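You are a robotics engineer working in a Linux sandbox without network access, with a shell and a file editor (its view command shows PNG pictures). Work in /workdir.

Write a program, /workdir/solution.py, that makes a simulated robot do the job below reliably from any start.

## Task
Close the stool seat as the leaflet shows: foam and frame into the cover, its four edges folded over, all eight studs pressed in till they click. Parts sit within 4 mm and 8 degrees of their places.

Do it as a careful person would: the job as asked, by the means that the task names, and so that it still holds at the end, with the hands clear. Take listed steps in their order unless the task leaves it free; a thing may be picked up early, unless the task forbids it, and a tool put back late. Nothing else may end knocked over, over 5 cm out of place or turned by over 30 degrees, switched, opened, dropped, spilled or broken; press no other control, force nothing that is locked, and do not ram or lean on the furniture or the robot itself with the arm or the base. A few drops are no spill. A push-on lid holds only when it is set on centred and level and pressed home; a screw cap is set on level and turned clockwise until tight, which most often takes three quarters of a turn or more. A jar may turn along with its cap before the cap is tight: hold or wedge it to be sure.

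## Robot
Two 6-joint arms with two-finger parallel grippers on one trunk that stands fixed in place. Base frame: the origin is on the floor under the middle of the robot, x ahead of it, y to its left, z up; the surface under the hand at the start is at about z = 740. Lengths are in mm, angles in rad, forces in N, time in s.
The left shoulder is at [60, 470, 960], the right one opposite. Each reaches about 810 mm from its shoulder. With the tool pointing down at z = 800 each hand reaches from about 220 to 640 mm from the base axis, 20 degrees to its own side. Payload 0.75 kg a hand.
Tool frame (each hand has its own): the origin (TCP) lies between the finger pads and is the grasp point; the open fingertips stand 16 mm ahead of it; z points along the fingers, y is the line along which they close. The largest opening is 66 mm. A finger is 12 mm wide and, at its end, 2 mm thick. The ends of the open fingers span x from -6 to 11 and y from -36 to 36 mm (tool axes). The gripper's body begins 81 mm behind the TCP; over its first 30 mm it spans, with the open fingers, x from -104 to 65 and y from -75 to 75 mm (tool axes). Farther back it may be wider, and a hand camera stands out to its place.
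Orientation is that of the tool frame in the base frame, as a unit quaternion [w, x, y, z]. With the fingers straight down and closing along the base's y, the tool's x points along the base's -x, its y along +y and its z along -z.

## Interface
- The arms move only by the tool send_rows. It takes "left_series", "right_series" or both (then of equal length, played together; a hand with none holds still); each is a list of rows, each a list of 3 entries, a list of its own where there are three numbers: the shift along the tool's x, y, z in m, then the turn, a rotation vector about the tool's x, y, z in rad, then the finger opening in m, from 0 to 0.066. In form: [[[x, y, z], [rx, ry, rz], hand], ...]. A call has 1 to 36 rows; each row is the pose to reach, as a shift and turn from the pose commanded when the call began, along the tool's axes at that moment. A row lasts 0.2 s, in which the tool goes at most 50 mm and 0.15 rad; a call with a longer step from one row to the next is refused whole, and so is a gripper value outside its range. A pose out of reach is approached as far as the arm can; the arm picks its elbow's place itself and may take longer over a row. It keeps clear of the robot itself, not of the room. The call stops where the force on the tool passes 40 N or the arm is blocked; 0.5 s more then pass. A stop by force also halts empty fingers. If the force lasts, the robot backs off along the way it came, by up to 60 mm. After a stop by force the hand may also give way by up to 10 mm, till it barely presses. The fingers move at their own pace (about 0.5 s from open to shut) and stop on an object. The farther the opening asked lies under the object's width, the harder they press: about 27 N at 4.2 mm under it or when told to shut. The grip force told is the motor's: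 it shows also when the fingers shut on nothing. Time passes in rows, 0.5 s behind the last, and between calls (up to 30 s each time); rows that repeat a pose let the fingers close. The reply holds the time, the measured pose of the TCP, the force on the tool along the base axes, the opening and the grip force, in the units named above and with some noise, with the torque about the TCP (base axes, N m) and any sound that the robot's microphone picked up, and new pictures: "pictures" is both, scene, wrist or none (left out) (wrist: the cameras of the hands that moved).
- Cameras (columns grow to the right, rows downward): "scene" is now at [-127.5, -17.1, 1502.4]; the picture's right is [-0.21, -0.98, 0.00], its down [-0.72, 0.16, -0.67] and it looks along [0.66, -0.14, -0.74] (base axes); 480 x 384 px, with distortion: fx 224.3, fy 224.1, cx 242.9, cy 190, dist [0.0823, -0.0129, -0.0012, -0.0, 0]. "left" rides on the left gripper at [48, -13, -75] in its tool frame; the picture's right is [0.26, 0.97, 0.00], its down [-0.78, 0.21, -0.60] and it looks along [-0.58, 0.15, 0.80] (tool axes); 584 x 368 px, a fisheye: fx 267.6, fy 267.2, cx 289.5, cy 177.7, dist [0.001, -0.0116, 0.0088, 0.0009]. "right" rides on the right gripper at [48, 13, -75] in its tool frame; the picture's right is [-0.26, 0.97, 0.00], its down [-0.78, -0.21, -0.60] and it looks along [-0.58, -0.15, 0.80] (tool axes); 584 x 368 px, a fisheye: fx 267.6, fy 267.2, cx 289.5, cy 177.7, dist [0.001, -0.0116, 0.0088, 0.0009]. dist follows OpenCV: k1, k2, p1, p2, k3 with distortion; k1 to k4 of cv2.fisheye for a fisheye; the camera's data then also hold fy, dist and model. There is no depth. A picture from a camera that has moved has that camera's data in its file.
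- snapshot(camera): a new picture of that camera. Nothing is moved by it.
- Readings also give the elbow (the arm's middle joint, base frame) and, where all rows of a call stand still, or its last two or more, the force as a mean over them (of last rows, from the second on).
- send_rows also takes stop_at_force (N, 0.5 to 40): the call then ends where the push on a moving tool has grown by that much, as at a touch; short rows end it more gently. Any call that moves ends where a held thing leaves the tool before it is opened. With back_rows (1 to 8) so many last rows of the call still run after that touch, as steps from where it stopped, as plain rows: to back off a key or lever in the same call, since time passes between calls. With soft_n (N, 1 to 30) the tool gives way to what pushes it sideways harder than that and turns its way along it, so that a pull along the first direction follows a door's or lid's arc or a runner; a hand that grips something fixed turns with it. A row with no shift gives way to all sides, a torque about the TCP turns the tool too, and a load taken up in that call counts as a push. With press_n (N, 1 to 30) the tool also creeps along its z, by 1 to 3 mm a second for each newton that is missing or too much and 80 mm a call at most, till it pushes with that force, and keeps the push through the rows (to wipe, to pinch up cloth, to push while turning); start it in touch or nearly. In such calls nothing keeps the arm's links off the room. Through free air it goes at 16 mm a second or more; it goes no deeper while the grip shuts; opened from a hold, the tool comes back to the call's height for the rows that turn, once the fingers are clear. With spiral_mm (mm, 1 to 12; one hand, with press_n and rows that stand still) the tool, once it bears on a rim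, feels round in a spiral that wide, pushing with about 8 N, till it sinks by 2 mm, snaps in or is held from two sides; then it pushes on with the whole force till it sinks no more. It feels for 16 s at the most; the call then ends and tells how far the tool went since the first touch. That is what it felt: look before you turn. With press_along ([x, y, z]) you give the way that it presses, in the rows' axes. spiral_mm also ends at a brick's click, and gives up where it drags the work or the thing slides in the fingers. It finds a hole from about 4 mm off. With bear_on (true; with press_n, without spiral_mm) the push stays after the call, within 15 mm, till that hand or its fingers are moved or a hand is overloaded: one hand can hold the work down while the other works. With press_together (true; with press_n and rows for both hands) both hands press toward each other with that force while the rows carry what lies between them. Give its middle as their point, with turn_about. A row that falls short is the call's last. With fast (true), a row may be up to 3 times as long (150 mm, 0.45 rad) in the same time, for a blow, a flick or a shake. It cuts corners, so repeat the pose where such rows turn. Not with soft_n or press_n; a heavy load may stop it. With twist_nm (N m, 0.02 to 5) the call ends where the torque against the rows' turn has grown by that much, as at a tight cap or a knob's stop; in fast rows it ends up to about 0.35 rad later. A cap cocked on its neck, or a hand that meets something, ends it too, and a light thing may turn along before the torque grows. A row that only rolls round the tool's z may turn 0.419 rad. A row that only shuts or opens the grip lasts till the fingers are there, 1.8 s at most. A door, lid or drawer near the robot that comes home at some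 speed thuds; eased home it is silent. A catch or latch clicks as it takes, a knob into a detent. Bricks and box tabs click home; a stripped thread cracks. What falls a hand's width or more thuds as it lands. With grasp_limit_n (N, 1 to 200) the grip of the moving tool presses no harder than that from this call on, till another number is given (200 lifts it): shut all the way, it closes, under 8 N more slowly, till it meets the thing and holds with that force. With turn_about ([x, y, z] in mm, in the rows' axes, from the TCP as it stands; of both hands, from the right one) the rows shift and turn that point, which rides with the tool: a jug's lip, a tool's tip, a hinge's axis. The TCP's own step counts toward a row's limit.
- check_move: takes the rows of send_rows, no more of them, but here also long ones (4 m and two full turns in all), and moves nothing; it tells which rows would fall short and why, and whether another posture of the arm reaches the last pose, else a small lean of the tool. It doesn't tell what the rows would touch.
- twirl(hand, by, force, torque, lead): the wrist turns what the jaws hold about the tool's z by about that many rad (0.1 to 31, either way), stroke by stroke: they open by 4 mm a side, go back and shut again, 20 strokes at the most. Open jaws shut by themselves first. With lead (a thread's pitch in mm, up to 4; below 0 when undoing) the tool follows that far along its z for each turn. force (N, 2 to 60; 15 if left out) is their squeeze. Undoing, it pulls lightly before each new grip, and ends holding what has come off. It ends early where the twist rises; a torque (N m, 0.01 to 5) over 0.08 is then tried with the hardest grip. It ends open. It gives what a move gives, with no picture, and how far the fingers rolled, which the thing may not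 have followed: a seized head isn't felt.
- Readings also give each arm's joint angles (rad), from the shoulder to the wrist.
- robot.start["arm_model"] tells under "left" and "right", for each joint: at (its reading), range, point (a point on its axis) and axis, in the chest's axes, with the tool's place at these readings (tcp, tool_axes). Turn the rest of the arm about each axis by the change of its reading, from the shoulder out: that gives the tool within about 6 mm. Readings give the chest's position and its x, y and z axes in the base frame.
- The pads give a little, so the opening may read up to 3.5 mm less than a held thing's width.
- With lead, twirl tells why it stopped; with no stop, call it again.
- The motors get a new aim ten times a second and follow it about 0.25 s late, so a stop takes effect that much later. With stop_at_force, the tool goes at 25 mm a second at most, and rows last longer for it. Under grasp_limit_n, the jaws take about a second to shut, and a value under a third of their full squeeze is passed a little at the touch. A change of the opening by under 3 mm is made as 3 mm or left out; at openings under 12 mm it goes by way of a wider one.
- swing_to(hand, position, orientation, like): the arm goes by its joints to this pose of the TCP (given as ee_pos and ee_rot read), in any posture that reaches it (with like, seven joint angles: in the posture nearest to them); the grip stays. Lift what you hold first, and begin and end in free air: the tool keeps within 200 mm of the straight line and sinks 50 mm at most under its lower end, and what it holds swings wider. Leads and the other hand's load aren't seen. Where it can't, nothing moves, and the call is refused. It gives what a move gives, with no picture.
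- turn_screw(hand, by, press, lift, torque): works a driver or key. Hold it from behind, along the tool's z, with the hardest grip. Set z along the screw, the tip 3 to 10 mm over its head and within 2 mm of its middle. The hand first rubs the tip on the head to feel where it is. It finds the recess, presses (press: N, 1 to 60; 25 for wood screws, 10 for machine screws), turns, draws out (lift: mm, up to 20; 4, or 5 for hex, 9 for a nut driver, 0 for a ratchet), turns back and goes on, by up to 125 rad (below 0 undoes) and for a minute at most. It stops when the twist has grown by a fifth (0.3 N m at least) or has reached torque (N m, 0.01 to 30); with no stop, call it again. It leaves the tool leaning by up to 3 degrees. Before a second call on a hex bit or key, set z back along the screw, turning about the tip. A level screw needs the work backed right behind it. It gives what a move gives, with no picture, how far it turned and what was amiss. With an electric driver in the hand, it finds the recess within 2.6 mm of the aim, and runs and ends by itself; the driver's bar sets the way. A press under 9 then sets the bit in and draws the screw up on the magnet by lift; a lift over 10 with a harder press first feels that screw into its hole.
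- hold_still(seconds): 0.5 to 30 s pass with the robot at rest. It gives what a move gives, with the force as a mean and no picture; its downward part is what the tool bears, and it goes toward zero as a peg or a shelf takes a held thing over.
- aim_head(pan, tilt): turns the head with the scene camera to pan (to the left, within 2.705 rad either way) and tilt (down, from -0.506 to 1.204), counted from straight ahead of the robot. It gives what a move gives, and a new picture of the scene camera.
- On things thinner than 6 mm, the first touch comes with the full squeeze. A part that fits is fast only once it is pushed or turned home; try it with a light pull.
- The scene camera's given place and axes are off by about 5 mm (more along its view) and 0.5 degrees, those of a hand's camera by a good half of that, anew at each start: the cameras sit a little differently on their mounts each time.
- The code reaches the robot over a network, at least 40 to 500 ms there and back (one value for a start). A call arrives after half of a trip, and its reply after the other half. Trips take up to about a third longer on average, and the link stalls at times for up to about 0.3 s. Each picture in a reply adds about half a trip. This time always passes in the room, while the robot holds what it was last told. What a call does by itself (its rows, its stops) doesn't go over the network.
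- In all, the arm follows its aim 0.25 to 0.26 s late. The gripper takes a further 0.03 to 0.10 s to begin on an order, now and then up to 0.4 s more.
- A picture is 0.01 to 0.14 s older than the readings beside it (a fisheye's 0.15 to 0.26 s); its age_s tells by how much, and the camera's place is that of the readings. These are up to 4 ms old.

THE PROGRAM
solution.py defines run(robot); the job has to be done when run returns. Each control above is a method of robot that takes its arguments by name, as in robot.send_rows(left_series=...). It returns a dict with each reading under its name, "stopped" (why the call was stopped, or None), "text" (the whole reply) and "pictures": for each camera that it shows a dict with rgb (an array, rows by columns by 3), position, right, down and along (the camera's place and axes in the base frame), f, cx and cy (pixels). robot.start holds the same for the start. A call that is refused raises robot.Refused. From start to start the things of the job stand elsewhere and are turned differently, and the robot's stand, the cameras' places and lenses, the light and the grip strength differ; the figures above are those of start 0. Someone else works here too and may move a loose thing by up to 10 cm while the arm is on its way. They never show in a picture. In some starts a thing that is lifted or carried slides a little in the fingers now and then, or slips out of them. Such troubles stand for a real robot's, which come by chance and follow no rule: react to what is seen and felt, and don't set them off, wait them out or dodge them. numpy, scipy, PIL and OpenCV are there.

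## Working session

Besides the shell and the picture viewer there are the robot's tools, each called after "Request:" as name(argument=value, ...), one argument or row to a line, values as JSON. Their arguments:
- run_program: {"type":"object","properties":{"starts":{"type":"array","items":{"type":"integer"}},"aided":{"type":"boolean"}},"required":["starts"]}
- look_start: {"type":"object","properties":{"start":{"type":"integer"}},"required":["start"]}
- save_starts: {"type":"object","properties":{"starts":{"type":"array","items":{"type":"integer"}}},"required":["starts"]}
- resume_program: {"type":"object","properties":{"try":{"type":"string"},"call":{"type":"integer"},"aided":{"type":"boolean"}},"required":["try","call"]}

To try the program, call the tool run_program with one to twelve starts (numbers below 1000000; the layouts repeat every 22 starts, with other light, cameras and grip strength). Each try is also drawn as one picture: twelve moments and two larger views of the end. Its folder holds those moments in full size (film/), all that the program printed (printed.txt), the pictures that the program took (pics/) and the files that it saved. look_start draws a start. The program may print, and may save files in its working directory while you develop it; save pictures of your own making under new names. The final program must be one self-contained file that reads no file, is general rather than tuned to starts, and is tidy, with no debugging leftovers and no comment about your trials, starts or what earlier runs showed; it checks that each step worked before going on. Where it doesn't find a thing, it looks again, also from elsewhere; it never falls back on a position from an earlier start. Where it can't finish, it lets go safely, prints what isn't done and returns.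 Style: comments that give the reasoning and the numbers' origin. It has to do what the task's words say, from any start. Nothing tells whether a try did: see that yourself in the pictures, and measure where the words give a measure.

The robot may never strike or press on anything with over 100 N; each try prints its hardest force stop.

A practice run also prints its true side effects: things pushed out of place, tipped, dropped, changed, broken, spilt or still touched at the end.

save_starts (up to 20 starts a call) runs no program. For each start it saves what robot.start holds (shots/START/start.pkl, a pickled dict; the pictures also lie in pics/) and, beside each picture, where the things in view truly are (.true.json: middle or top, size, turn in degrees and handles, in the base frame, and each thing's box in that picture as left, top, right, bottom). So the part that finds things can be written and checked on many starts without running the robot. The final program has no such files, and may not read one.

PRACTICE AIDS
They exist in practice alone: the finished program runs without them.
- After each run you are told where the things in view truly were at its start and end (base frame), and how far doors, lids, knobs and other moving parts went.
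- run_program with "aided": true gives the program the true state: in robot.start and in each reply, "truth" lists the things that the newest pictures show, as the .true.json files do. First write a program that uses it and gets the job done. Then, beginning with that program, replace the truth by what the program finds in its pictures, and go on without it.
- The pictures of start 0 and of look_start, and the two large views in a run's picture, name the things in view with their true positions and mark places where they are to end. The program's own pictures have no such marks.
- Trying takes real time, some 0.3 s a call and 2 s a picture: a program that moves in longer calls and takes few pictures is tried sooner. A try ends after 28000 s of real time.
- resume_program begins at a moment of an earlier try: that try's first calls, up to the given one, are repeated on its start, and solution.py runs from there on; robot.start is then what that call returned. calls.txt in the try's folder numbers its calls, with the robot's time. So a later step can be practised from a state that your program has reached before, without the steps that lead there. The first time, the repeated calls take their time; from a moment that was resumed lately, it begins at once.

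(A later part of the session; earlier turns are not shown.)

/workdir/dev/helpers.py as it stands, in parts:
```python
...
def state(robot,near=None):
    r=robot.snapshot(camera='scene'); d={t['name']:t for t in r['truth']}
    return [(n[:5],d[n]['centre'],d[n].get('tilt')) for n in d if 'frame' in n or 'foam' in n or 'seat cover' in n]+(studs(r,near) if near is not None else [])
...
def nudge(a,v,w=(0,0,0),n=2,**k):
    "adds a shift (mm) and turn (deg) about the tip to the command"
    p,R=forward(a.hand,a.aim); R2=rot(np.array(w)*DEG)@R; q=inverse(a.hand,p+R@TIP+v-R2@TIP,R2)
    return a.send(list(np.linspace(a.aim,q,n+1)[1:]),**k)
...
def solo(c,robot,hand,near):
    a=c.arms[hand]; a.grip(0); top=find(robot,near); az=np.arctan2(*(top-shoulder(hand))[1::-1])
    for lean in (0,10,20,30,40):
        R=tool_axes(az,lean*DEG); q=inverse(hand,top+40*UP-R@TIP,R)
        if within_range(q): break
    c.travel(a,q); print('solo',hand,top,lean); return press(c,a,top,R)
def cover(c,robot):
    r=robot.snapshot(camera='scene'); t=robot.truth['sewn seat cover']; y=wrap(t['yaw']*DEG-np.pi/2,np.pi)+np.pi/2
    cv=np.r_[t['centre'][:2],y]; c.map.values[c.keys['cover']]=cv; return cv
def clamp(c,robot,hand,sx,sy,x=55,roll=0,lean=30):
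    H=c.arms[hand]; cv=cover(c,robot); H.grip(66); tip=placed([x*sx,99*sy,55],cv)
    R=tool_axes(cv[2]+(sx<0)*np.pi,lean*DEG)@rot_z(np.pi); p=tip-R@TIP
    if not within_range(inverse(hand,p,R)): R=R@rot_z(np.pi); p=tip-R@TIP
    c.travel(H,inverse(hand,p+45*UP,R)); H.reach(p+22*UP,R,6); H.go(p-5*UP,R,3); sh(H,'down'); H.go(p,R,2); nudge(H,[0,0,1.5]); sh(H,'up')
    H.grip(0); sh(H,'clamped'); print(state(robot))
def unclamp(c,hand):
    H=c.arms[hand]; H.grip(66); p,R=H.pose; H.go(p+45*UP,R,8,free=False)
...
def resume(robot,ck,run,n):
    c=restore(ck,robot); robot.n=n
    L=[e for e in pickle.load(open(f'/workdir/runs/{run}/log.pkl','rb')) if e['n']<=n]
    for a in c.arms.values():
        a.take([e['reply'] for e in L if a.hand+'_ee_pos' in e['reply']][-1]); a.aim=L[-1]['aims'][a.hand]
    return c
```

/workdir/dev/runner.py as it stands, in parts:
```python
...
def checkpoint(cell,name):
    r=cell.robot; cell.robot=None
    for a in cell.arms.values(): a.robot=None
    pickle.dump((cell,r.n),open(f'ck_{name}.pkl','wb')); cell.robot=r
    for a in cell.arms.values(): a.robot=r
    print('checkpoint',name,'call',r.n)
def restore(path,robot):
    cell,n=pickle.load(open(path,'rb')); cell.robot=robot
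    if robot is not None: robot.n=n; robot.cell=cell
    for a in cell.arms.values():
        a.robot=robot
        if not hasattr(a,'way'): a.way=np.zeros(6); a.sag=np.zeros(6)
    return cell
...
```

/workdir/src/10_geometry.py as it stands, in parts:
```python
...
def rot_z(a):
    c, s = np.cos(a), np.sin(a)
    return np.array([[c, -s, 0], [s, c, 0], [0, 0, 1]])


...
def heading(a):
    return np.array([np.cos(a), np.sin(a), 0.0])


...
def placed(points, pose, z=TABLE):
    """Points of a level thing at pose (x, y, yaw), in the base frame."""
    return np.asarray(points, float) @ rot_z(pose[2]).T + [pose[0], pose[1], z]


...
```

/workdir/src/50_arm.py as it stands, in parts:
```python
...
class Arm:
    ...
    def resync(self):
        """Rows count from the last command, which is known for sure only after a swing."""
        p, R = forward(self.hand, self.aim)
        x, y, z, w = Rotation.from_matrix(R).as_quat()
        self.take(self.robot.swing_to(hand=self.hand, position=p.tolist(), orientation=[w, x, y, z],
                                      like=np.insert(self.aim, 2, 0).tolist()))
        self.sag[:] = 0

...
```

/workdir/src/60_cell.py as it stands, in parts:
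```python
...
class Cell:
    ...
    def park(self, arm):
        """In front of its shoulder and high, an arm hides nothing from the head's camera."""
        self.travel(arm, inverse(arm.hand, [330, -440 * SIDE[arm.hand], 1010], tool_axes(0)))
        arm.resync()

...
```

Request:
resume_program(
  try="034_start3",
  call=356,
  aided=true,
)

```text
start 3: the program ran to its end; ended at 717 s after 52 calls; force stops 0; side effects: none; picture: runs/035_start3/film.png
truly, at the start (base frame, mm): sewn seat cover middle [394.0, -57.0, 764.0], turned -101.0 degrees; cored foam cushion middle [360.0, 262.0, 760.0], turned -4.0 degrees; webbed stool frame middle [344.0, -415.0, 750.0], turned -2.0 degrees; seat stud middle [689.0, 220.0, 754.0], turned -39.0 degrees; seat stud middle [613.0, 215.0, 754.0], turned -160.0 degrees; seat stud middle [614.0, 292.0, 754.0], turned -133.0 degrees; seat stud middle [554.0, 158.0, 754.0], turned -42.0 degrees; seat stud middle [692.0, -342.0, 754.0], turned 0.0 degrees; seat stud middle [621.0, -356.0, 754.0], turned -108.0 degrees; seat stud middle [606.0, -290.0, 754.0], turned -31.0 degrees; right cover edge middle [365.0, -215.0, 790.0], turned to 132.0 degrees (shut 0.0, open 140.0); notched rail middle [418.0, 785.0, 764.0], turned -90.0 degrees; front cover edge middle [251.0, -30.0, 790.0], turned to 132.0 degrees (shut 0.0, open 140.0); back cover edge middle [537.0, -84.0, 790.0], turned to 132.0 degrees (shut 0.0, open 140.0); long cleat middle [353.0, 872.0, 746.0], turned -90.0 degrees; stud block middle [546.0, -360.0, 752.0], turned -90.0 degrees
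truly, at the end (base frame, mm): sewn seat cover middle [370.0, -21.0, 764.0], turned -96.0 degrees; cored foam cushion middle [372.0, -20.0, 764.0], turned 85.0 degrees; webbed stool frame middle [371.0, -21.0, 794.0], turned -96.0 degrees; seat stud middle [324.0, 100.0, 807.0], turned -83.0 degrees; seat stud middle [440.0, 89.0, 807.0], turned -128.0 degrees; seat stud middle [276.0, 58.0, 806.0], turned -172.0 degrees; seat stud middle [479.0, 38.0, 806.0], turned -53.0 degrees; seat stud middle [580.0, -8.0, 754.0], turned -102.0 degrees; seat stud middle [263.0, -81.0, 807.0], turned 82.0 degrees; seat stud middle [417.0, -143.0, 807.0], turned -78.0 degrees; seat stud middle [465.0, -101.0, 807.0], turned -7.0 degrees; stud block middle [546.0, -360.0, 752.0], turned -90.0 degrees; right cover edge middle [358.0, -148.0, 803.0], turned to -0.0 degrees (shut 0.0, open 140.0); stud block middle [546.0, 300.0, 752.0], turned -90.0 degrees; left cover edge middle [382.0, 107.0, 803.0], turned to -0.0 degrees (shut 0.0, open 140.0); notched rail middle [418.0, 785.0, 764.0], turned -90.0 degrees
truly, parts that move: right cover edge turns from 0 (shut) to 140 (open) degrees: 132 at the start, -0 to 132 on the way, -0 at the end; front cover edge turns from 0 (shut) to 140 (open) degrees: 132 at the start, -0 to 132 on the way, -0 at the end; back cover edge turns from 0 (shut) to 140 (open) degrees: 132 at the start, -0 to 132 on the way, -0 at the end; left cover edge turns from 0 (shut) to 140 (open) degrees: -0 at the start, -0 to 0.1 on the way, -0 at the end
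down right tip [297.34 -39.6  789.57] F [1.7 2.  3.3] gap 66.0  
up right tip [295.43 -39.91 794.79] F [ 6.1  8.  -5.2] gap 66.0  
clamped right tip [295.83 -40.95 795.18] F [ 2.5  3.3 -8. ] gap 52.9  
[('sewn ', [391.0, -58.0, 765.0], 0), ('cored', [393.0, -57.0, 764.0], 0), ('webbe', [390.0, -59.0, 794.0], 0)]
[('sewn ', [371.0, -21.0, 764.0], 0), ('cored', [372.0, -20.0, 764.0], 0), ('webbe', [370.0, -21.0, 794.0], 0)] [371.   -21.     1.48]
down right tip [474.27  24.06 789.74] F [-0.5 -0.2  3.4] gap 66.0  
up right tip [475.95  24.37 798.06] F [-0.4  0.7 -6. ] gap 66.0  
clamped right tip [475.76  24.28 799.54] F [ 3.1  3.4 -8.3] gap 53.0  
[('sewn ', [370.0, -21.0, 765.0], 0), ('cored', [372.0, -20.0, 765.0], 0), ('webbe', [371.0, -21.0, 795.0], 0)]
duo left [479.  38. 821.]
  touch left tip [481.95  36.48 829.22] F [-1.4  2.7 11.1] gap 0.0  
   0 left tip [482.    36.35 828.14] F [-3.9  2.1 13.2] gap 0.0  
   1 left tip [481.85  36.14 826.74] F [ 8.2 -4.  16.8] gap 0.0  snap
[('sewn ', [370.0, -21.0, 765.0], 0), ('cored', [372.0, -20.0, 765.0], 0), ('webbe', [371.0, -22.0, 795.0], 0)]
[('sewn ', [370.0, -21.0, 764.0], 0), ('cored', [372.0, -20.0, 764.0], 0), ('webbe', [371.0, -21.0, 794.0], 0)]
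checkpoint two call 406
Traceback (most recent call last):
  File "/workdir/dev/runner.py", line 31, in run
    exec(open('/workdir/dev/helpers.py').read(),ns); exec(compile(open('/workdir/dev/exp.py').read(),'exp.py','exec'),ns); ns['experiment'](r)
                                                                                                                           ~~~~~~~~~~~~~~~~^^^
  File "exp.py", line 9, in experiment
    W=np.zeros((h*((len(ims)+cols-1)//cols),w*min(cols,len(ims)),3),np.uint8)
    ^^^^^^^^^^^^^^^^^^^^^^^^^^^
  File "<string>", line 60, in clamp
  File "/workdir/src/60_cell.py", line 73, in travel
    at_ends = clearance(start), clearance(goal)
                                ~~~~~~~~~^^^^^^
  File "/workdir/src/60_cell.py", line 62, in clearance
    return obstacles.clearance(arm_balls(arm.hand, q, balls))
                               ~~~~~~~~~^^^^^^^^^^^^^^^^^^^^
  File "/workdir/src/40_room.py", line 30, in arm_balls
    elbow, wrist, p, R, _ = links(hand, q)
                            ~~~~~^^^^^^^^^
  File "/workdir/src/10_geometry.py", line 78, in links
    base = rot_z(s * q[0])
                     ~^^^
TypeError: 'NoneType' object is not subscriptable
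calls 408 real 83 s
```

```bash
cd /workdir; cat runs/035_start3/printed.txt | cut -c1-170
```

```text
down right tip [297.34 -39.6  789.57] F [1.7 2.  3.3] gap 66.0  
up right tip [295.43 -39.91 794.79] F [ 6.1  8.  -5.2] gap 66.0  
clamped right tip [295.83 -40.95 795.18] F [ 2.5  3.3 -8. ] gap 52.9  
[('sewn ', [391.0, -58.0, 765.0], 0), ('cored', [393.0, -57.0, 764.0], 0), ('webbe', [390.0, -59.0, 794.0], 0)]
[('sewn ', [371.0, -21.0, 764.0], 0), ('cored', [372.0, -20.0, 764.0], 0), ('webbe', [370.0, -21.0, 794.0], 0)] [371.   -21.     1.48]
down right tip [474.27  24.06 789.74] F [-0.5 -0.2  3.4] gap 66.0  
up right tip [475.95  24.37 798.06] F [-0.4  0.7 -6. ] gap 66.0  
clamped right tip [475.76  24.28 799.54] F [ 3.1  3.4 -8.3] gap 53.0  
[('sewn ', [370.0, -21.0, 765.0], 0), ('cored', [372.0, -20.0, 765.0], 0), ('webbe', [371.0, -21.0, 795.0], 0)]
duo left [479.  38. 821.]
  touch left tip [481.95  36.48 829.22] F [-1.4  2.7 11.1] gap 0.0  
   0 left tip [482.    36.35 828.14] F [-3.9  2.1 13.2] gap 0.0  
   1 left tip [481.85  36.14 826.74] F [ 8.2 -4.  16.8] gap 0.0  snap
[('sewn ', [370.0, -21.0, 765.0], 0), ('cored', [372.0, -20.0, 765.0], 0), ('webbe', [371.0, -22.0, 795.0], 0)]
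[('sewn ', [370.0, -21.0, 764.0], 0), ('cored', [372.0, -20.0, 764.0], 0), ('webbe', [371.0, -21.0, 794.0], 0)]
checkpoint two call 406
Traceback (most recent call last):
  File "/workdir/dev/runner.py", line 31, in run
    exec(open('/workdir/dev/helpers.py').read(),ns); exec(compile(open('/workdir/dev/exp.py').read(),'exp.py','exec'),ns); ns['experiment'](r)
                                                                                                                           ~~~~~~~~~~~~~~~~^^^
  File "exp.py", line 9, in experiment
    W=np.zeros((h*((len(ims)+cols-1)//cols),w*min(cols,len(ims)),3),np.uint8)
    ^^^^^^^^^^^^^^^^^^^^^^^^^^^
  File "<string>", line 60, in clamp
  File "/workdir/src/60_cell.py", line 73, in travel
    at_ends = clearance(start), clearance(goal)
                                ~~~~~~~~~^^^^^^
  File "/workdir/src/60_cell.py", line 62, in clearance
    return obstacles.clearance(arm_balls(arm.hand, q, balls))
                               ~~~~~~~~~^^^^^^^^^^^^^^^^^^^^
  File "/workdir/src/40_room.py", line 30, in arm_balls
    elbow, wrist, p, R, _ = links(hand, q)
                            ~~~~~^^^^^^^^^
  File "/workdir/src/10_geometry.py", line 78, in links
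    base = rot_z(s * q[0])
                     ~^^^
TypeError: 'NoneType' object is not subscriptable
calls 408 real 83 s
```

```bash
cd /workdir; cat > dev/exp.py <<'E'
def experiment(robot):
    c=restore('/workdir/runs/035_start3/ck_two.pkl',robot)
    Rr,Lf=c.arms['right'],c.arms['left']
    clamp(c,robot,'left',-1,1)
    p,R=Lf.pose; Lf.go(p+[-12,36,0],rot_z(6*DEG)@R,6,free=False); print(cover(c,robot))
    duo(c,robot,'right',-1,1); c.park(Rr); unclamp(c,'left'); print(state(robot))
    checkpoint(c,'three')
    clamp(c,robot,'left',-1,-1); duo(c,robot,'right',-1,-1); c.park(Rr); unclamp(c,'left'); print(state(robot)); c.park(Lf)
    checkpoint(c,'four'); cv=cover(c,robot)
    for h,x,y in (('left',117,58),('left',117,-58),('right',-117,-58)):
        solo(c,robot,h,placed([x,y,0],cv)); print(state(robot))
        if y<0: c.park(c.arms[h])
E
```

```text
(no output)
```

Request:
resume_program(
  try="035_start3",
  call=406,
  aided=true,
)

```text
start 3: the program ran to its end; ended at 868 s after 100 calls; force stops 0; side effects: none; picture: runs/036_start3/film.png
truly, at the start (base frame, mm): sewn seat cover middle [394.0, -57.0, 764.0], turned -101.0 degrees; cored foam cushion middle [360.0, 262.0, 760.0], turned -4.0 degrees; webbed stool frame middle [344.0, -415.0, 750.0], turned -2.0 degrees; seat stud middle [689.0, 220.0, 754.0], turned -39.0 degrees; seat stud middle [613.0, 215.0, 754.0], turned -160.0 degrees; seat stud middle [614.0, 292.0, 754.0], turned -133.0 degrees; seat stud middle [554.0, 158.0, 754.0], turned -42.0 degrees; seat stud middle [692.0, -342.0, 754.0], turned 0.0 degrees; seat stud middle [621.0, -356.0, 754.0], turned -108.0 degrees; seat stud middle [606.0, -290.0, 754.0], turned -31.0 degrees; right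 cover edge middle [365.0, -215.0, 790.0], turned to 132.0 degrees (shut 0.0, open 140.0); notched rail middle [418.0, 785.0, 764.0], turned -90.0 degrees; front cover edge middle [251.0, -30.0, 790.0], turned to 132.0 degrees (shut 0.0, open 140.0); back cover edge middle [537.0, -84.0, 790.0], turned to 132.0 degrees (shut 0.0, open 140.0); long cleat middle [353.0, 872.0, 746.0], turned -90.0 degrees; stud block middle [546.0, -360.0, 752.0], turned -90.0 degrees
truly, at the end (base frame, mm): sewn seat cover middle [347.0, 20.0, 764.0], turned -93.0 degrees; cored foam cushion middle [349.0, 22.0, 764.0], turned 87.0 degrees; webbed stool frame middle [349.0, 21.0, 794.0], turned -93.0 degrees; seat stud middle [296.0, 141.0, 806.0], turned -81.0 degrees; seat stud middle [412.0, 135.0, 806.0], turned -125.0 degrees; seat stud middle [250.0, 96.0, 806.0], turned -169.0 degrees; seat stud middle [454.0, 86.0, 806.0], turned -50.0 degrees; seat stud middle [580.0, -8.0, 754.0], turned -102.0 degrees; seat stud middle [243.0, -44.0, 806.0], turned 84.0 degrees; seat stud middle [401.0, -99.0, 806.0], turned -75.0 degrees; seat stud middle [447.0, -54.0, 806.0], turned -4.0 degrees; stud block middle [546.0, -360.0, 752.0], turned -90.0 degrees; left cover edge middle [354.0, 148.0, 803.0], turned to -0.0 degrees (shut 0.0, open 140.0); stud block middle [546.0, 300.0, 752.0], turned -90.0 degrees; right cover edge middle [341.0, -108.0, 803.0], turned to -0.0 degrees (shut 0.0, open 140.0); notched rail middle [418.0, 785.0, 764.0], turned -90.0 degrees
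truly, parts that move: right cover edge turns from 0 (shut) to 140 (open) degrees: 132 at the start, -0 to 132 on the way, -0 at the end; front cover edge turns from 0 (shut) to 140 (open) degrees: 132 at the start, -0 to 132 on the way, -0 at the end; back cover edge turns from 0 (shut) to 140 (open) degrees: 132 at the start, -0 to 132 on the way, -0 at the end; left cover edge turns from 0 (shut) to 140 (open) degrees: -0 at the start, -0 to 0.1 on the way, -0 at the end
down left tip [266.92 -65.43 791.59] F [ 2.2 -3.2  4.5] gap 65.6  
up left tip [264.95 -64.94 795.2 ] F [-0.5 -0.2 -6.8] gap 65.6  
clamped left tip [266.05 -64.71 797.35] F [ 3.6 -2.9 -7.7] gap 52.9  
[('sewn ', [368.0, -20.0, 765.0], 0), ('cored', [369.0, -19.0, 764.0], 0), ('webbe', [366.0, -20.0, 795.0], 0)]
[352.    17.     1.52]
duo right [245. -47. 821.]
  touch right tip [245.95 -43.92 825.78] F [-1.4 -6.4 15. ] gap 0.0  
   0 right tip [246.03 -44.18 824.7 ] F [-2.2 -6.4 17.7] gap 0.0  snap
[('sewn ', [351.0, 19.0, 765.0], 0), ('cored', [353.0, 20.0, 764.0], 0), ('webbe', [350.0, 20.0, 794.0], 0)]
[('sewn ', [351.0, 19.0, 764.0], 0), ('cored', [353.0, 21.0, 764.0], 0), ('webbe', [350.0, 20.0, 794.0], 0)]
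checkpoint three call 438
down left tip [446.39 -39.48 790.09] F [0.2 2.1 4.3] gap 66.0  
up left tip [446.02 -41.76 797.38] F [ 2.4 -0.5 -6.7] gap 66.0  
clamped left tip [446.48 -41.32 798.63] F [ 5.7 -6.1 -8.5] gap 52.9  
[('sewn ', [347.0, 20.0, 765.0], 0), ('cored', [349.0, 21.0, 764.0], 0), ('webbe', [349.0, 21.0, 794.0], 0)]
duo right [447. -54. 821.]
  touch right tip [449.17 -52.37 825.76] F [-2.8 -2.8 10.2] gap 0.0  
   0 right tip [449.27 -52.12 825.  ] F [ 0.5  1.  14.2] gap 0.0  
   1 right tip [448.73 -52.24 823.67] F [-2.1  0.9 14. ] gap 0.0  snap
[('sewn ', [347.0, 21.0, 765.0], 0), ('cored', [349.0, 22.0, 764.0], 0), ('webbe', [348.0, 22.0, 794.0], 0)]
[('sewn ', [347.0, 20.0, 764.0], 0), ('cored', [349.0, 22.0, 764.0], 0), ('webbe', [348.0, 21.0, 794.0], 0)]
checkpoint four call 469
solo left [296. 141. 821.] 0
  touch left tip [296.71 139.99 820.97] F [ 0.4  0.4 10.1] gap 0.0  
   0 left tip [296.72 140.26 819.87] F [ 2.6 -1.  17.4] gap 0.0  snap
[('sewn ', [347.0, 20.0, 764.0], 0), ('cored', [349.0, 22.0, 764.0], 0), ('webbe', [348.0, 21.0, 794.0], 0)]
solo left [412. 135. 821.] 0
  touch left tip [412.87 132.95 821.72] F [ 2.8 -3.6 10. ] gap 0.0  
   0 left tip [412.92 132.77 821.38] F [-2.1 -0.2 14.8] gap 0.0  
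   1 left tip [412.82 133.4  820.68] F [ 3.  -3.2 19.1] gap 0.0  snap
[('sewn ', [347.0, 20.0, 764.0], 0), ('cored', [349.0, 22.0, 764.0], 0), ('webbe', [349.0, 21.0, 794.0], 0)]
solo right [401. -99. 821.] 0
  touch right tip [401.44 -97.56 821.18] F [ 3.3  2.5 10.9] gap 0.0  
   0 right tip [401.4  -97.81 820.07] F [ 4.   1.5 16.7] gap 0.0  snap
[('sewn ', [347.0, 20.0, 764.0], 0), ('cored', [349.0, 22.0, 764.0], 0), ('webbe', [349.0, 21.0, 794.0], 0)]
calls 506 real 149 s
```

```bash
cd /workdir; head -30 runs/036_start3/printed.txt | cut -c1-170
```

```text
down left tip [266.92 -65.43 791.59] F [ 2.2 -3.2  4.5] gap 65.6  
up left tip [264.95 -64.94 795.2 ] F [-0.5 -0.2 -6.8] gap 65.6  
clamped left tip [266.05 -64.71 797.35] F [ 3.6 -2.9 -7.7] gap 52.9  
[('sewn ', [368.0, -20.0, 765.0], 0), ('cored', [369.0, -19.0, 764.0], 0), ('webbe', [366.0, -20.0, 795.0], 0)]
[352.    17.     1.52]
duo right [245. -47. 821.]
  touch right tip [245.95 -43.92 825.78] F [-1.4 -6.4 15. ] gap 0.0  
   0 right tip [246.03 -44.18 824.7 ] F [-2.2 -6.4 17.7] gap 0.0  snap
[('sewn ', [351.0, 19.0, 765.0], 0), ('cored', [353.0, 20.0, 764.0], 0), ('webbe', [350.0, 20.0, 794.0], 0)]
[('sewn ', [351.0, 19.0, 764.0], 0), ('cored', [353.0, 21.0, 764.0], 0), ('webbe', [350.0, 20.0, 794.0], 0)]
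checkpoint three call 438
down left tip [446.39 -39.48 790.09] F [0.2 2.1 4.3] gap 66.0  
up left tip [446.02 -41.76 797.38] F [ 2.4 -0.5 -6.7] gap 66.0  
clamped left tip [446.48 -41.32 798.63] F [ 5.7 -6.1 -8.5] gap 52.9  
[('sewn ', [347.0, 20.0, 765.0], 0), ('cored', [349.0, 21.0, 764.0], 0), ('webbe', [349.0, 21.0, 794.0], 0)]
duo right [447. -54. 821.]
  touch right tip [449.17 -52.37 825.76] F [-2.8 -2.8 10.2] gap 0.0  
   0 right tip [449.27 -52.12 825.  ] F [ 0.5  1.  14.2] gap 0.0  
   1 right tip [448.73 -52.24 823.67] F [-2.1  0.9 14. ] gap 0.0  snap
[('sewn ', [347.0, 21.0, 765.0], 0), ('cored', [349.0, 22.0, 764.0], 0), ('webbe', [348.0, 22.0, 794.0], 0)]
[('sewn ', [347.0, 20.0, 764.0], 0), ('cored', [349.0, 22.0, 764.0], 0), ('webbe', [348.0, 21.0, 794.0], 0)]
checkpoint four call 469
solo left [296. 141. 821.] 0
  touch left tip [296.71 139.99 820.97] F [ 0.4  0.4 10.1] gap 0.0  
   0 left tip [296.72 140.26 819.87] F [ 2.6 -1.  17.4] gap 0.0  snap
[('sewn ', [347.0, 20.0, 764.0], 0), ('cored', [349.0, 22.0, 764.0], 0), ('webbe', [348.0, 21.0, 794.0], 0)]
solo left [412. 135. 821.] 0
  touch left tip [412.87 132.95 821.72] F [ 2.8 -3.6 10. ] gap 0.0  
   0 left tip [412.92 132.77 821.38] F [-2.1 -0.2 14.8] gap 0.0  
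   1 left tip [412.82 133.4  820.68] F [ 3.  -3.2 19.1] gap 0.0  snap
```

```bash
cd /workdir; cat > dev/exp.py <<'E'
def experiment(robot):
    c=resume(robot,'/workdir/runs/034_start3/ck_one.pkl','034_start3',447)
    Rr,Lf=c.arms['right'],c.arms['left']; Rr.gap=Lf.gap=0; Lf.resync(); c.park(Rr)
    robot.hold_still(seconds=10); print(state(robot))
    clamp(c,robot,'right',1,-1); checkpoint(c,'low')
    for k in range(3):
        if duo(c,robot,'left',1,-1): break
        cv=cover(c,robot); u=heading(cv[2])
        nudge(Rr,[0,0,0],u*5); sh(Rr,'rolled'); print(state(robot))
    c.park(Lf); unclamp(c,'right'); print(state(robot))
E
```

```text
(no output)
```

Request:
resume_program(
  try="034_start3",
  call=447,
  aided=true,
)

```text
start 3: the program ran to its end; ended at 802 s after 35 calls; force stops 0; side effects: none; picture: runs/037_start3/film.png
truly, at the start (base frame, mm): sewn seat cover middle [394.0, -57.0, 764.0], turned -101.0 degrees; cored foam cushion middle [360.0, 262.0, 760.0], turned -4.0 degrees; webbed stool frame middle [344.0, -415.0, 750.0], turned -2.0 degrees; seat stud middle [689.0, 220.0, 754.0], turned -39.0 degrees; seat stud middle [613.0, 215.0, 754.0], turned -160.0 degrees; seat stud middle [614.0, 292.0, 754.0], turned -133.0 degrees; seat stud middle [554.0, 158.0, 754.0], turned -42.0 degrees; seat stud middle [692.0, -342.0, 754.0], turned 0.0 degrees; seat stud middle [621.0, -356.0, 754.0], turned -108.0 degrees; seat stud middle [606.0, -290.0, 754.0], turned -31.0 degrees; right cover edge middle [365.0, -215.0, 790.0], turned to 132.0 degrees (shut 0.0, open 140.0); notched rail middle [418.0, 785.0, 764.0], turned -90.0 degrees; front cover edge middle [251.0, -30.0, 790.0], turned to 132.0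 degrees (shut 0.0, open 140.0); back cover edge middle [537.0, -84.0, 790.0], turned to 132.0 degrees (shut 0.0, open 140.0); long cleat middle [353.0, 872.0, 746.0], turned -90.0 degrees; stud block middle [546.0, -360.0, 752.0], turned -90.0 degrees
truly, at the end (base frame, mm): sewn seat cover middle [390.0, -58.0, 764.0], turned -101.0 degrees; cored foam cushion middle [391.0, -57.0, 764.0], turned 79.0 degrees; webbed stool frame middle [391.0, -60.0, 794.0], turned -101.0 degrees; seat stud middle [356.0, 66.0, 807.0], turned -91.0 degrees; seat stud middle [469.0, 45.0, 807.0], turned -133.0 degrees; seat stud middle [303.0, 28.0, 806.0], turned -177.0 degrees; seat stud middle [504.0, -10.0, 806.0], turned -58.0 degrees; seat stud middle [580.0, -8.0, 754.0], turned -102.0 degrees; seat stud middle [277.0, -110.0, 807.0], turned 77.0 degrees; seat stud middle [426.0, -186.0, 807.0], turned -82.0 degrees; seat stud middle [478.0, -148.0, 807.0], turned -10.0 degrees; back cover edge middle [501.0, -79.0, 803.0], turned to -0.0 degrees (shut 0.0, open 140.0); left cover edge middle [413.0, 67.0, 803.0], turned to -0.0 degrees (shut 0.0, open 140.0); right cover edge middle [366.0, -184.0, 803.0], turned to -0.0 degrees (shut 0.0, open 140.0); front cover edge middle [279.0, -37.0, 803.0], turned to -0.0 degrees (shut 0.0, open 140.0); leaflet middle [729.0, -29.0, 873.0], turned -94.0 degrees
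truly, parts that move: right cover edge turns from 0 (shut) to 140 (open) degrees: 132 at the start, -0 to 132 on the way, -0 at the end; front cover edge turns from 0 (shut) to 140 (open) degrees: 132 at the start, -0 to 132 on the way, -0 at the end; back cover edge turns from 0 (shut) to 140 (open) degrees: 132 at the start, -0 to 132 on the way, -0 at the end; left cover edge turns from 0 (shut) to 140 (open) degrees: -0 at the start, -0 to 0.1 on the way, -0 at the end
[('sewn ', [394.0, -58.0, 764.0], 0), ('cored', [396.0, -57.0, 762.0], 0), ('webbe', [394.0, -59.0, 793.0], 1)]
down right tip [501.6  -23.71 788.37] F [-1.2 -0.8  4.2] gap 65.6  
up right tip [500.08 -24.16 794.86] F [ 5.5  4.6 -6. ] gap 65.6  
clamped right tip [500.23 -24.47 796.22] F [ 3.5  2.6 -7.3] gap 53.0  
[('sewn ', [391.0, -58.0, 765.0], 0), ('cored', [392.0, -57.0, 764.0], 0), ('webbe', [392.0, -59.0, 795.0], 0)]
checkpoint low call 461
duo left [505.  -9. 821.]
  touch left tip [504.93 -11.33 828.33] F [-14.4  10.9   8.1] gap 0.0  
   0 left tip [505.43 -11.77 827.37] F [-7.8  5.5 11.4] gap 0.0  
   1 left tip [504.81 -12.23 825.57] F [-11.    7.5  15.9] gap 0.0  snap
[('sewn ', [390.0, -59.0, 765.0], 0), ('cored', [391.0, -58.0, 764.0], 0), ('webbe', [391.0, -60.0, 794.0], 0)]
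[('sewn ', [390.0, -58.0, 764.0], 0), ('cored', [391.0, -57.0, 764.0], 0), ('webbe', [391.0, -60.0, 794.0], 0)]
calls 482 real 65 s
```

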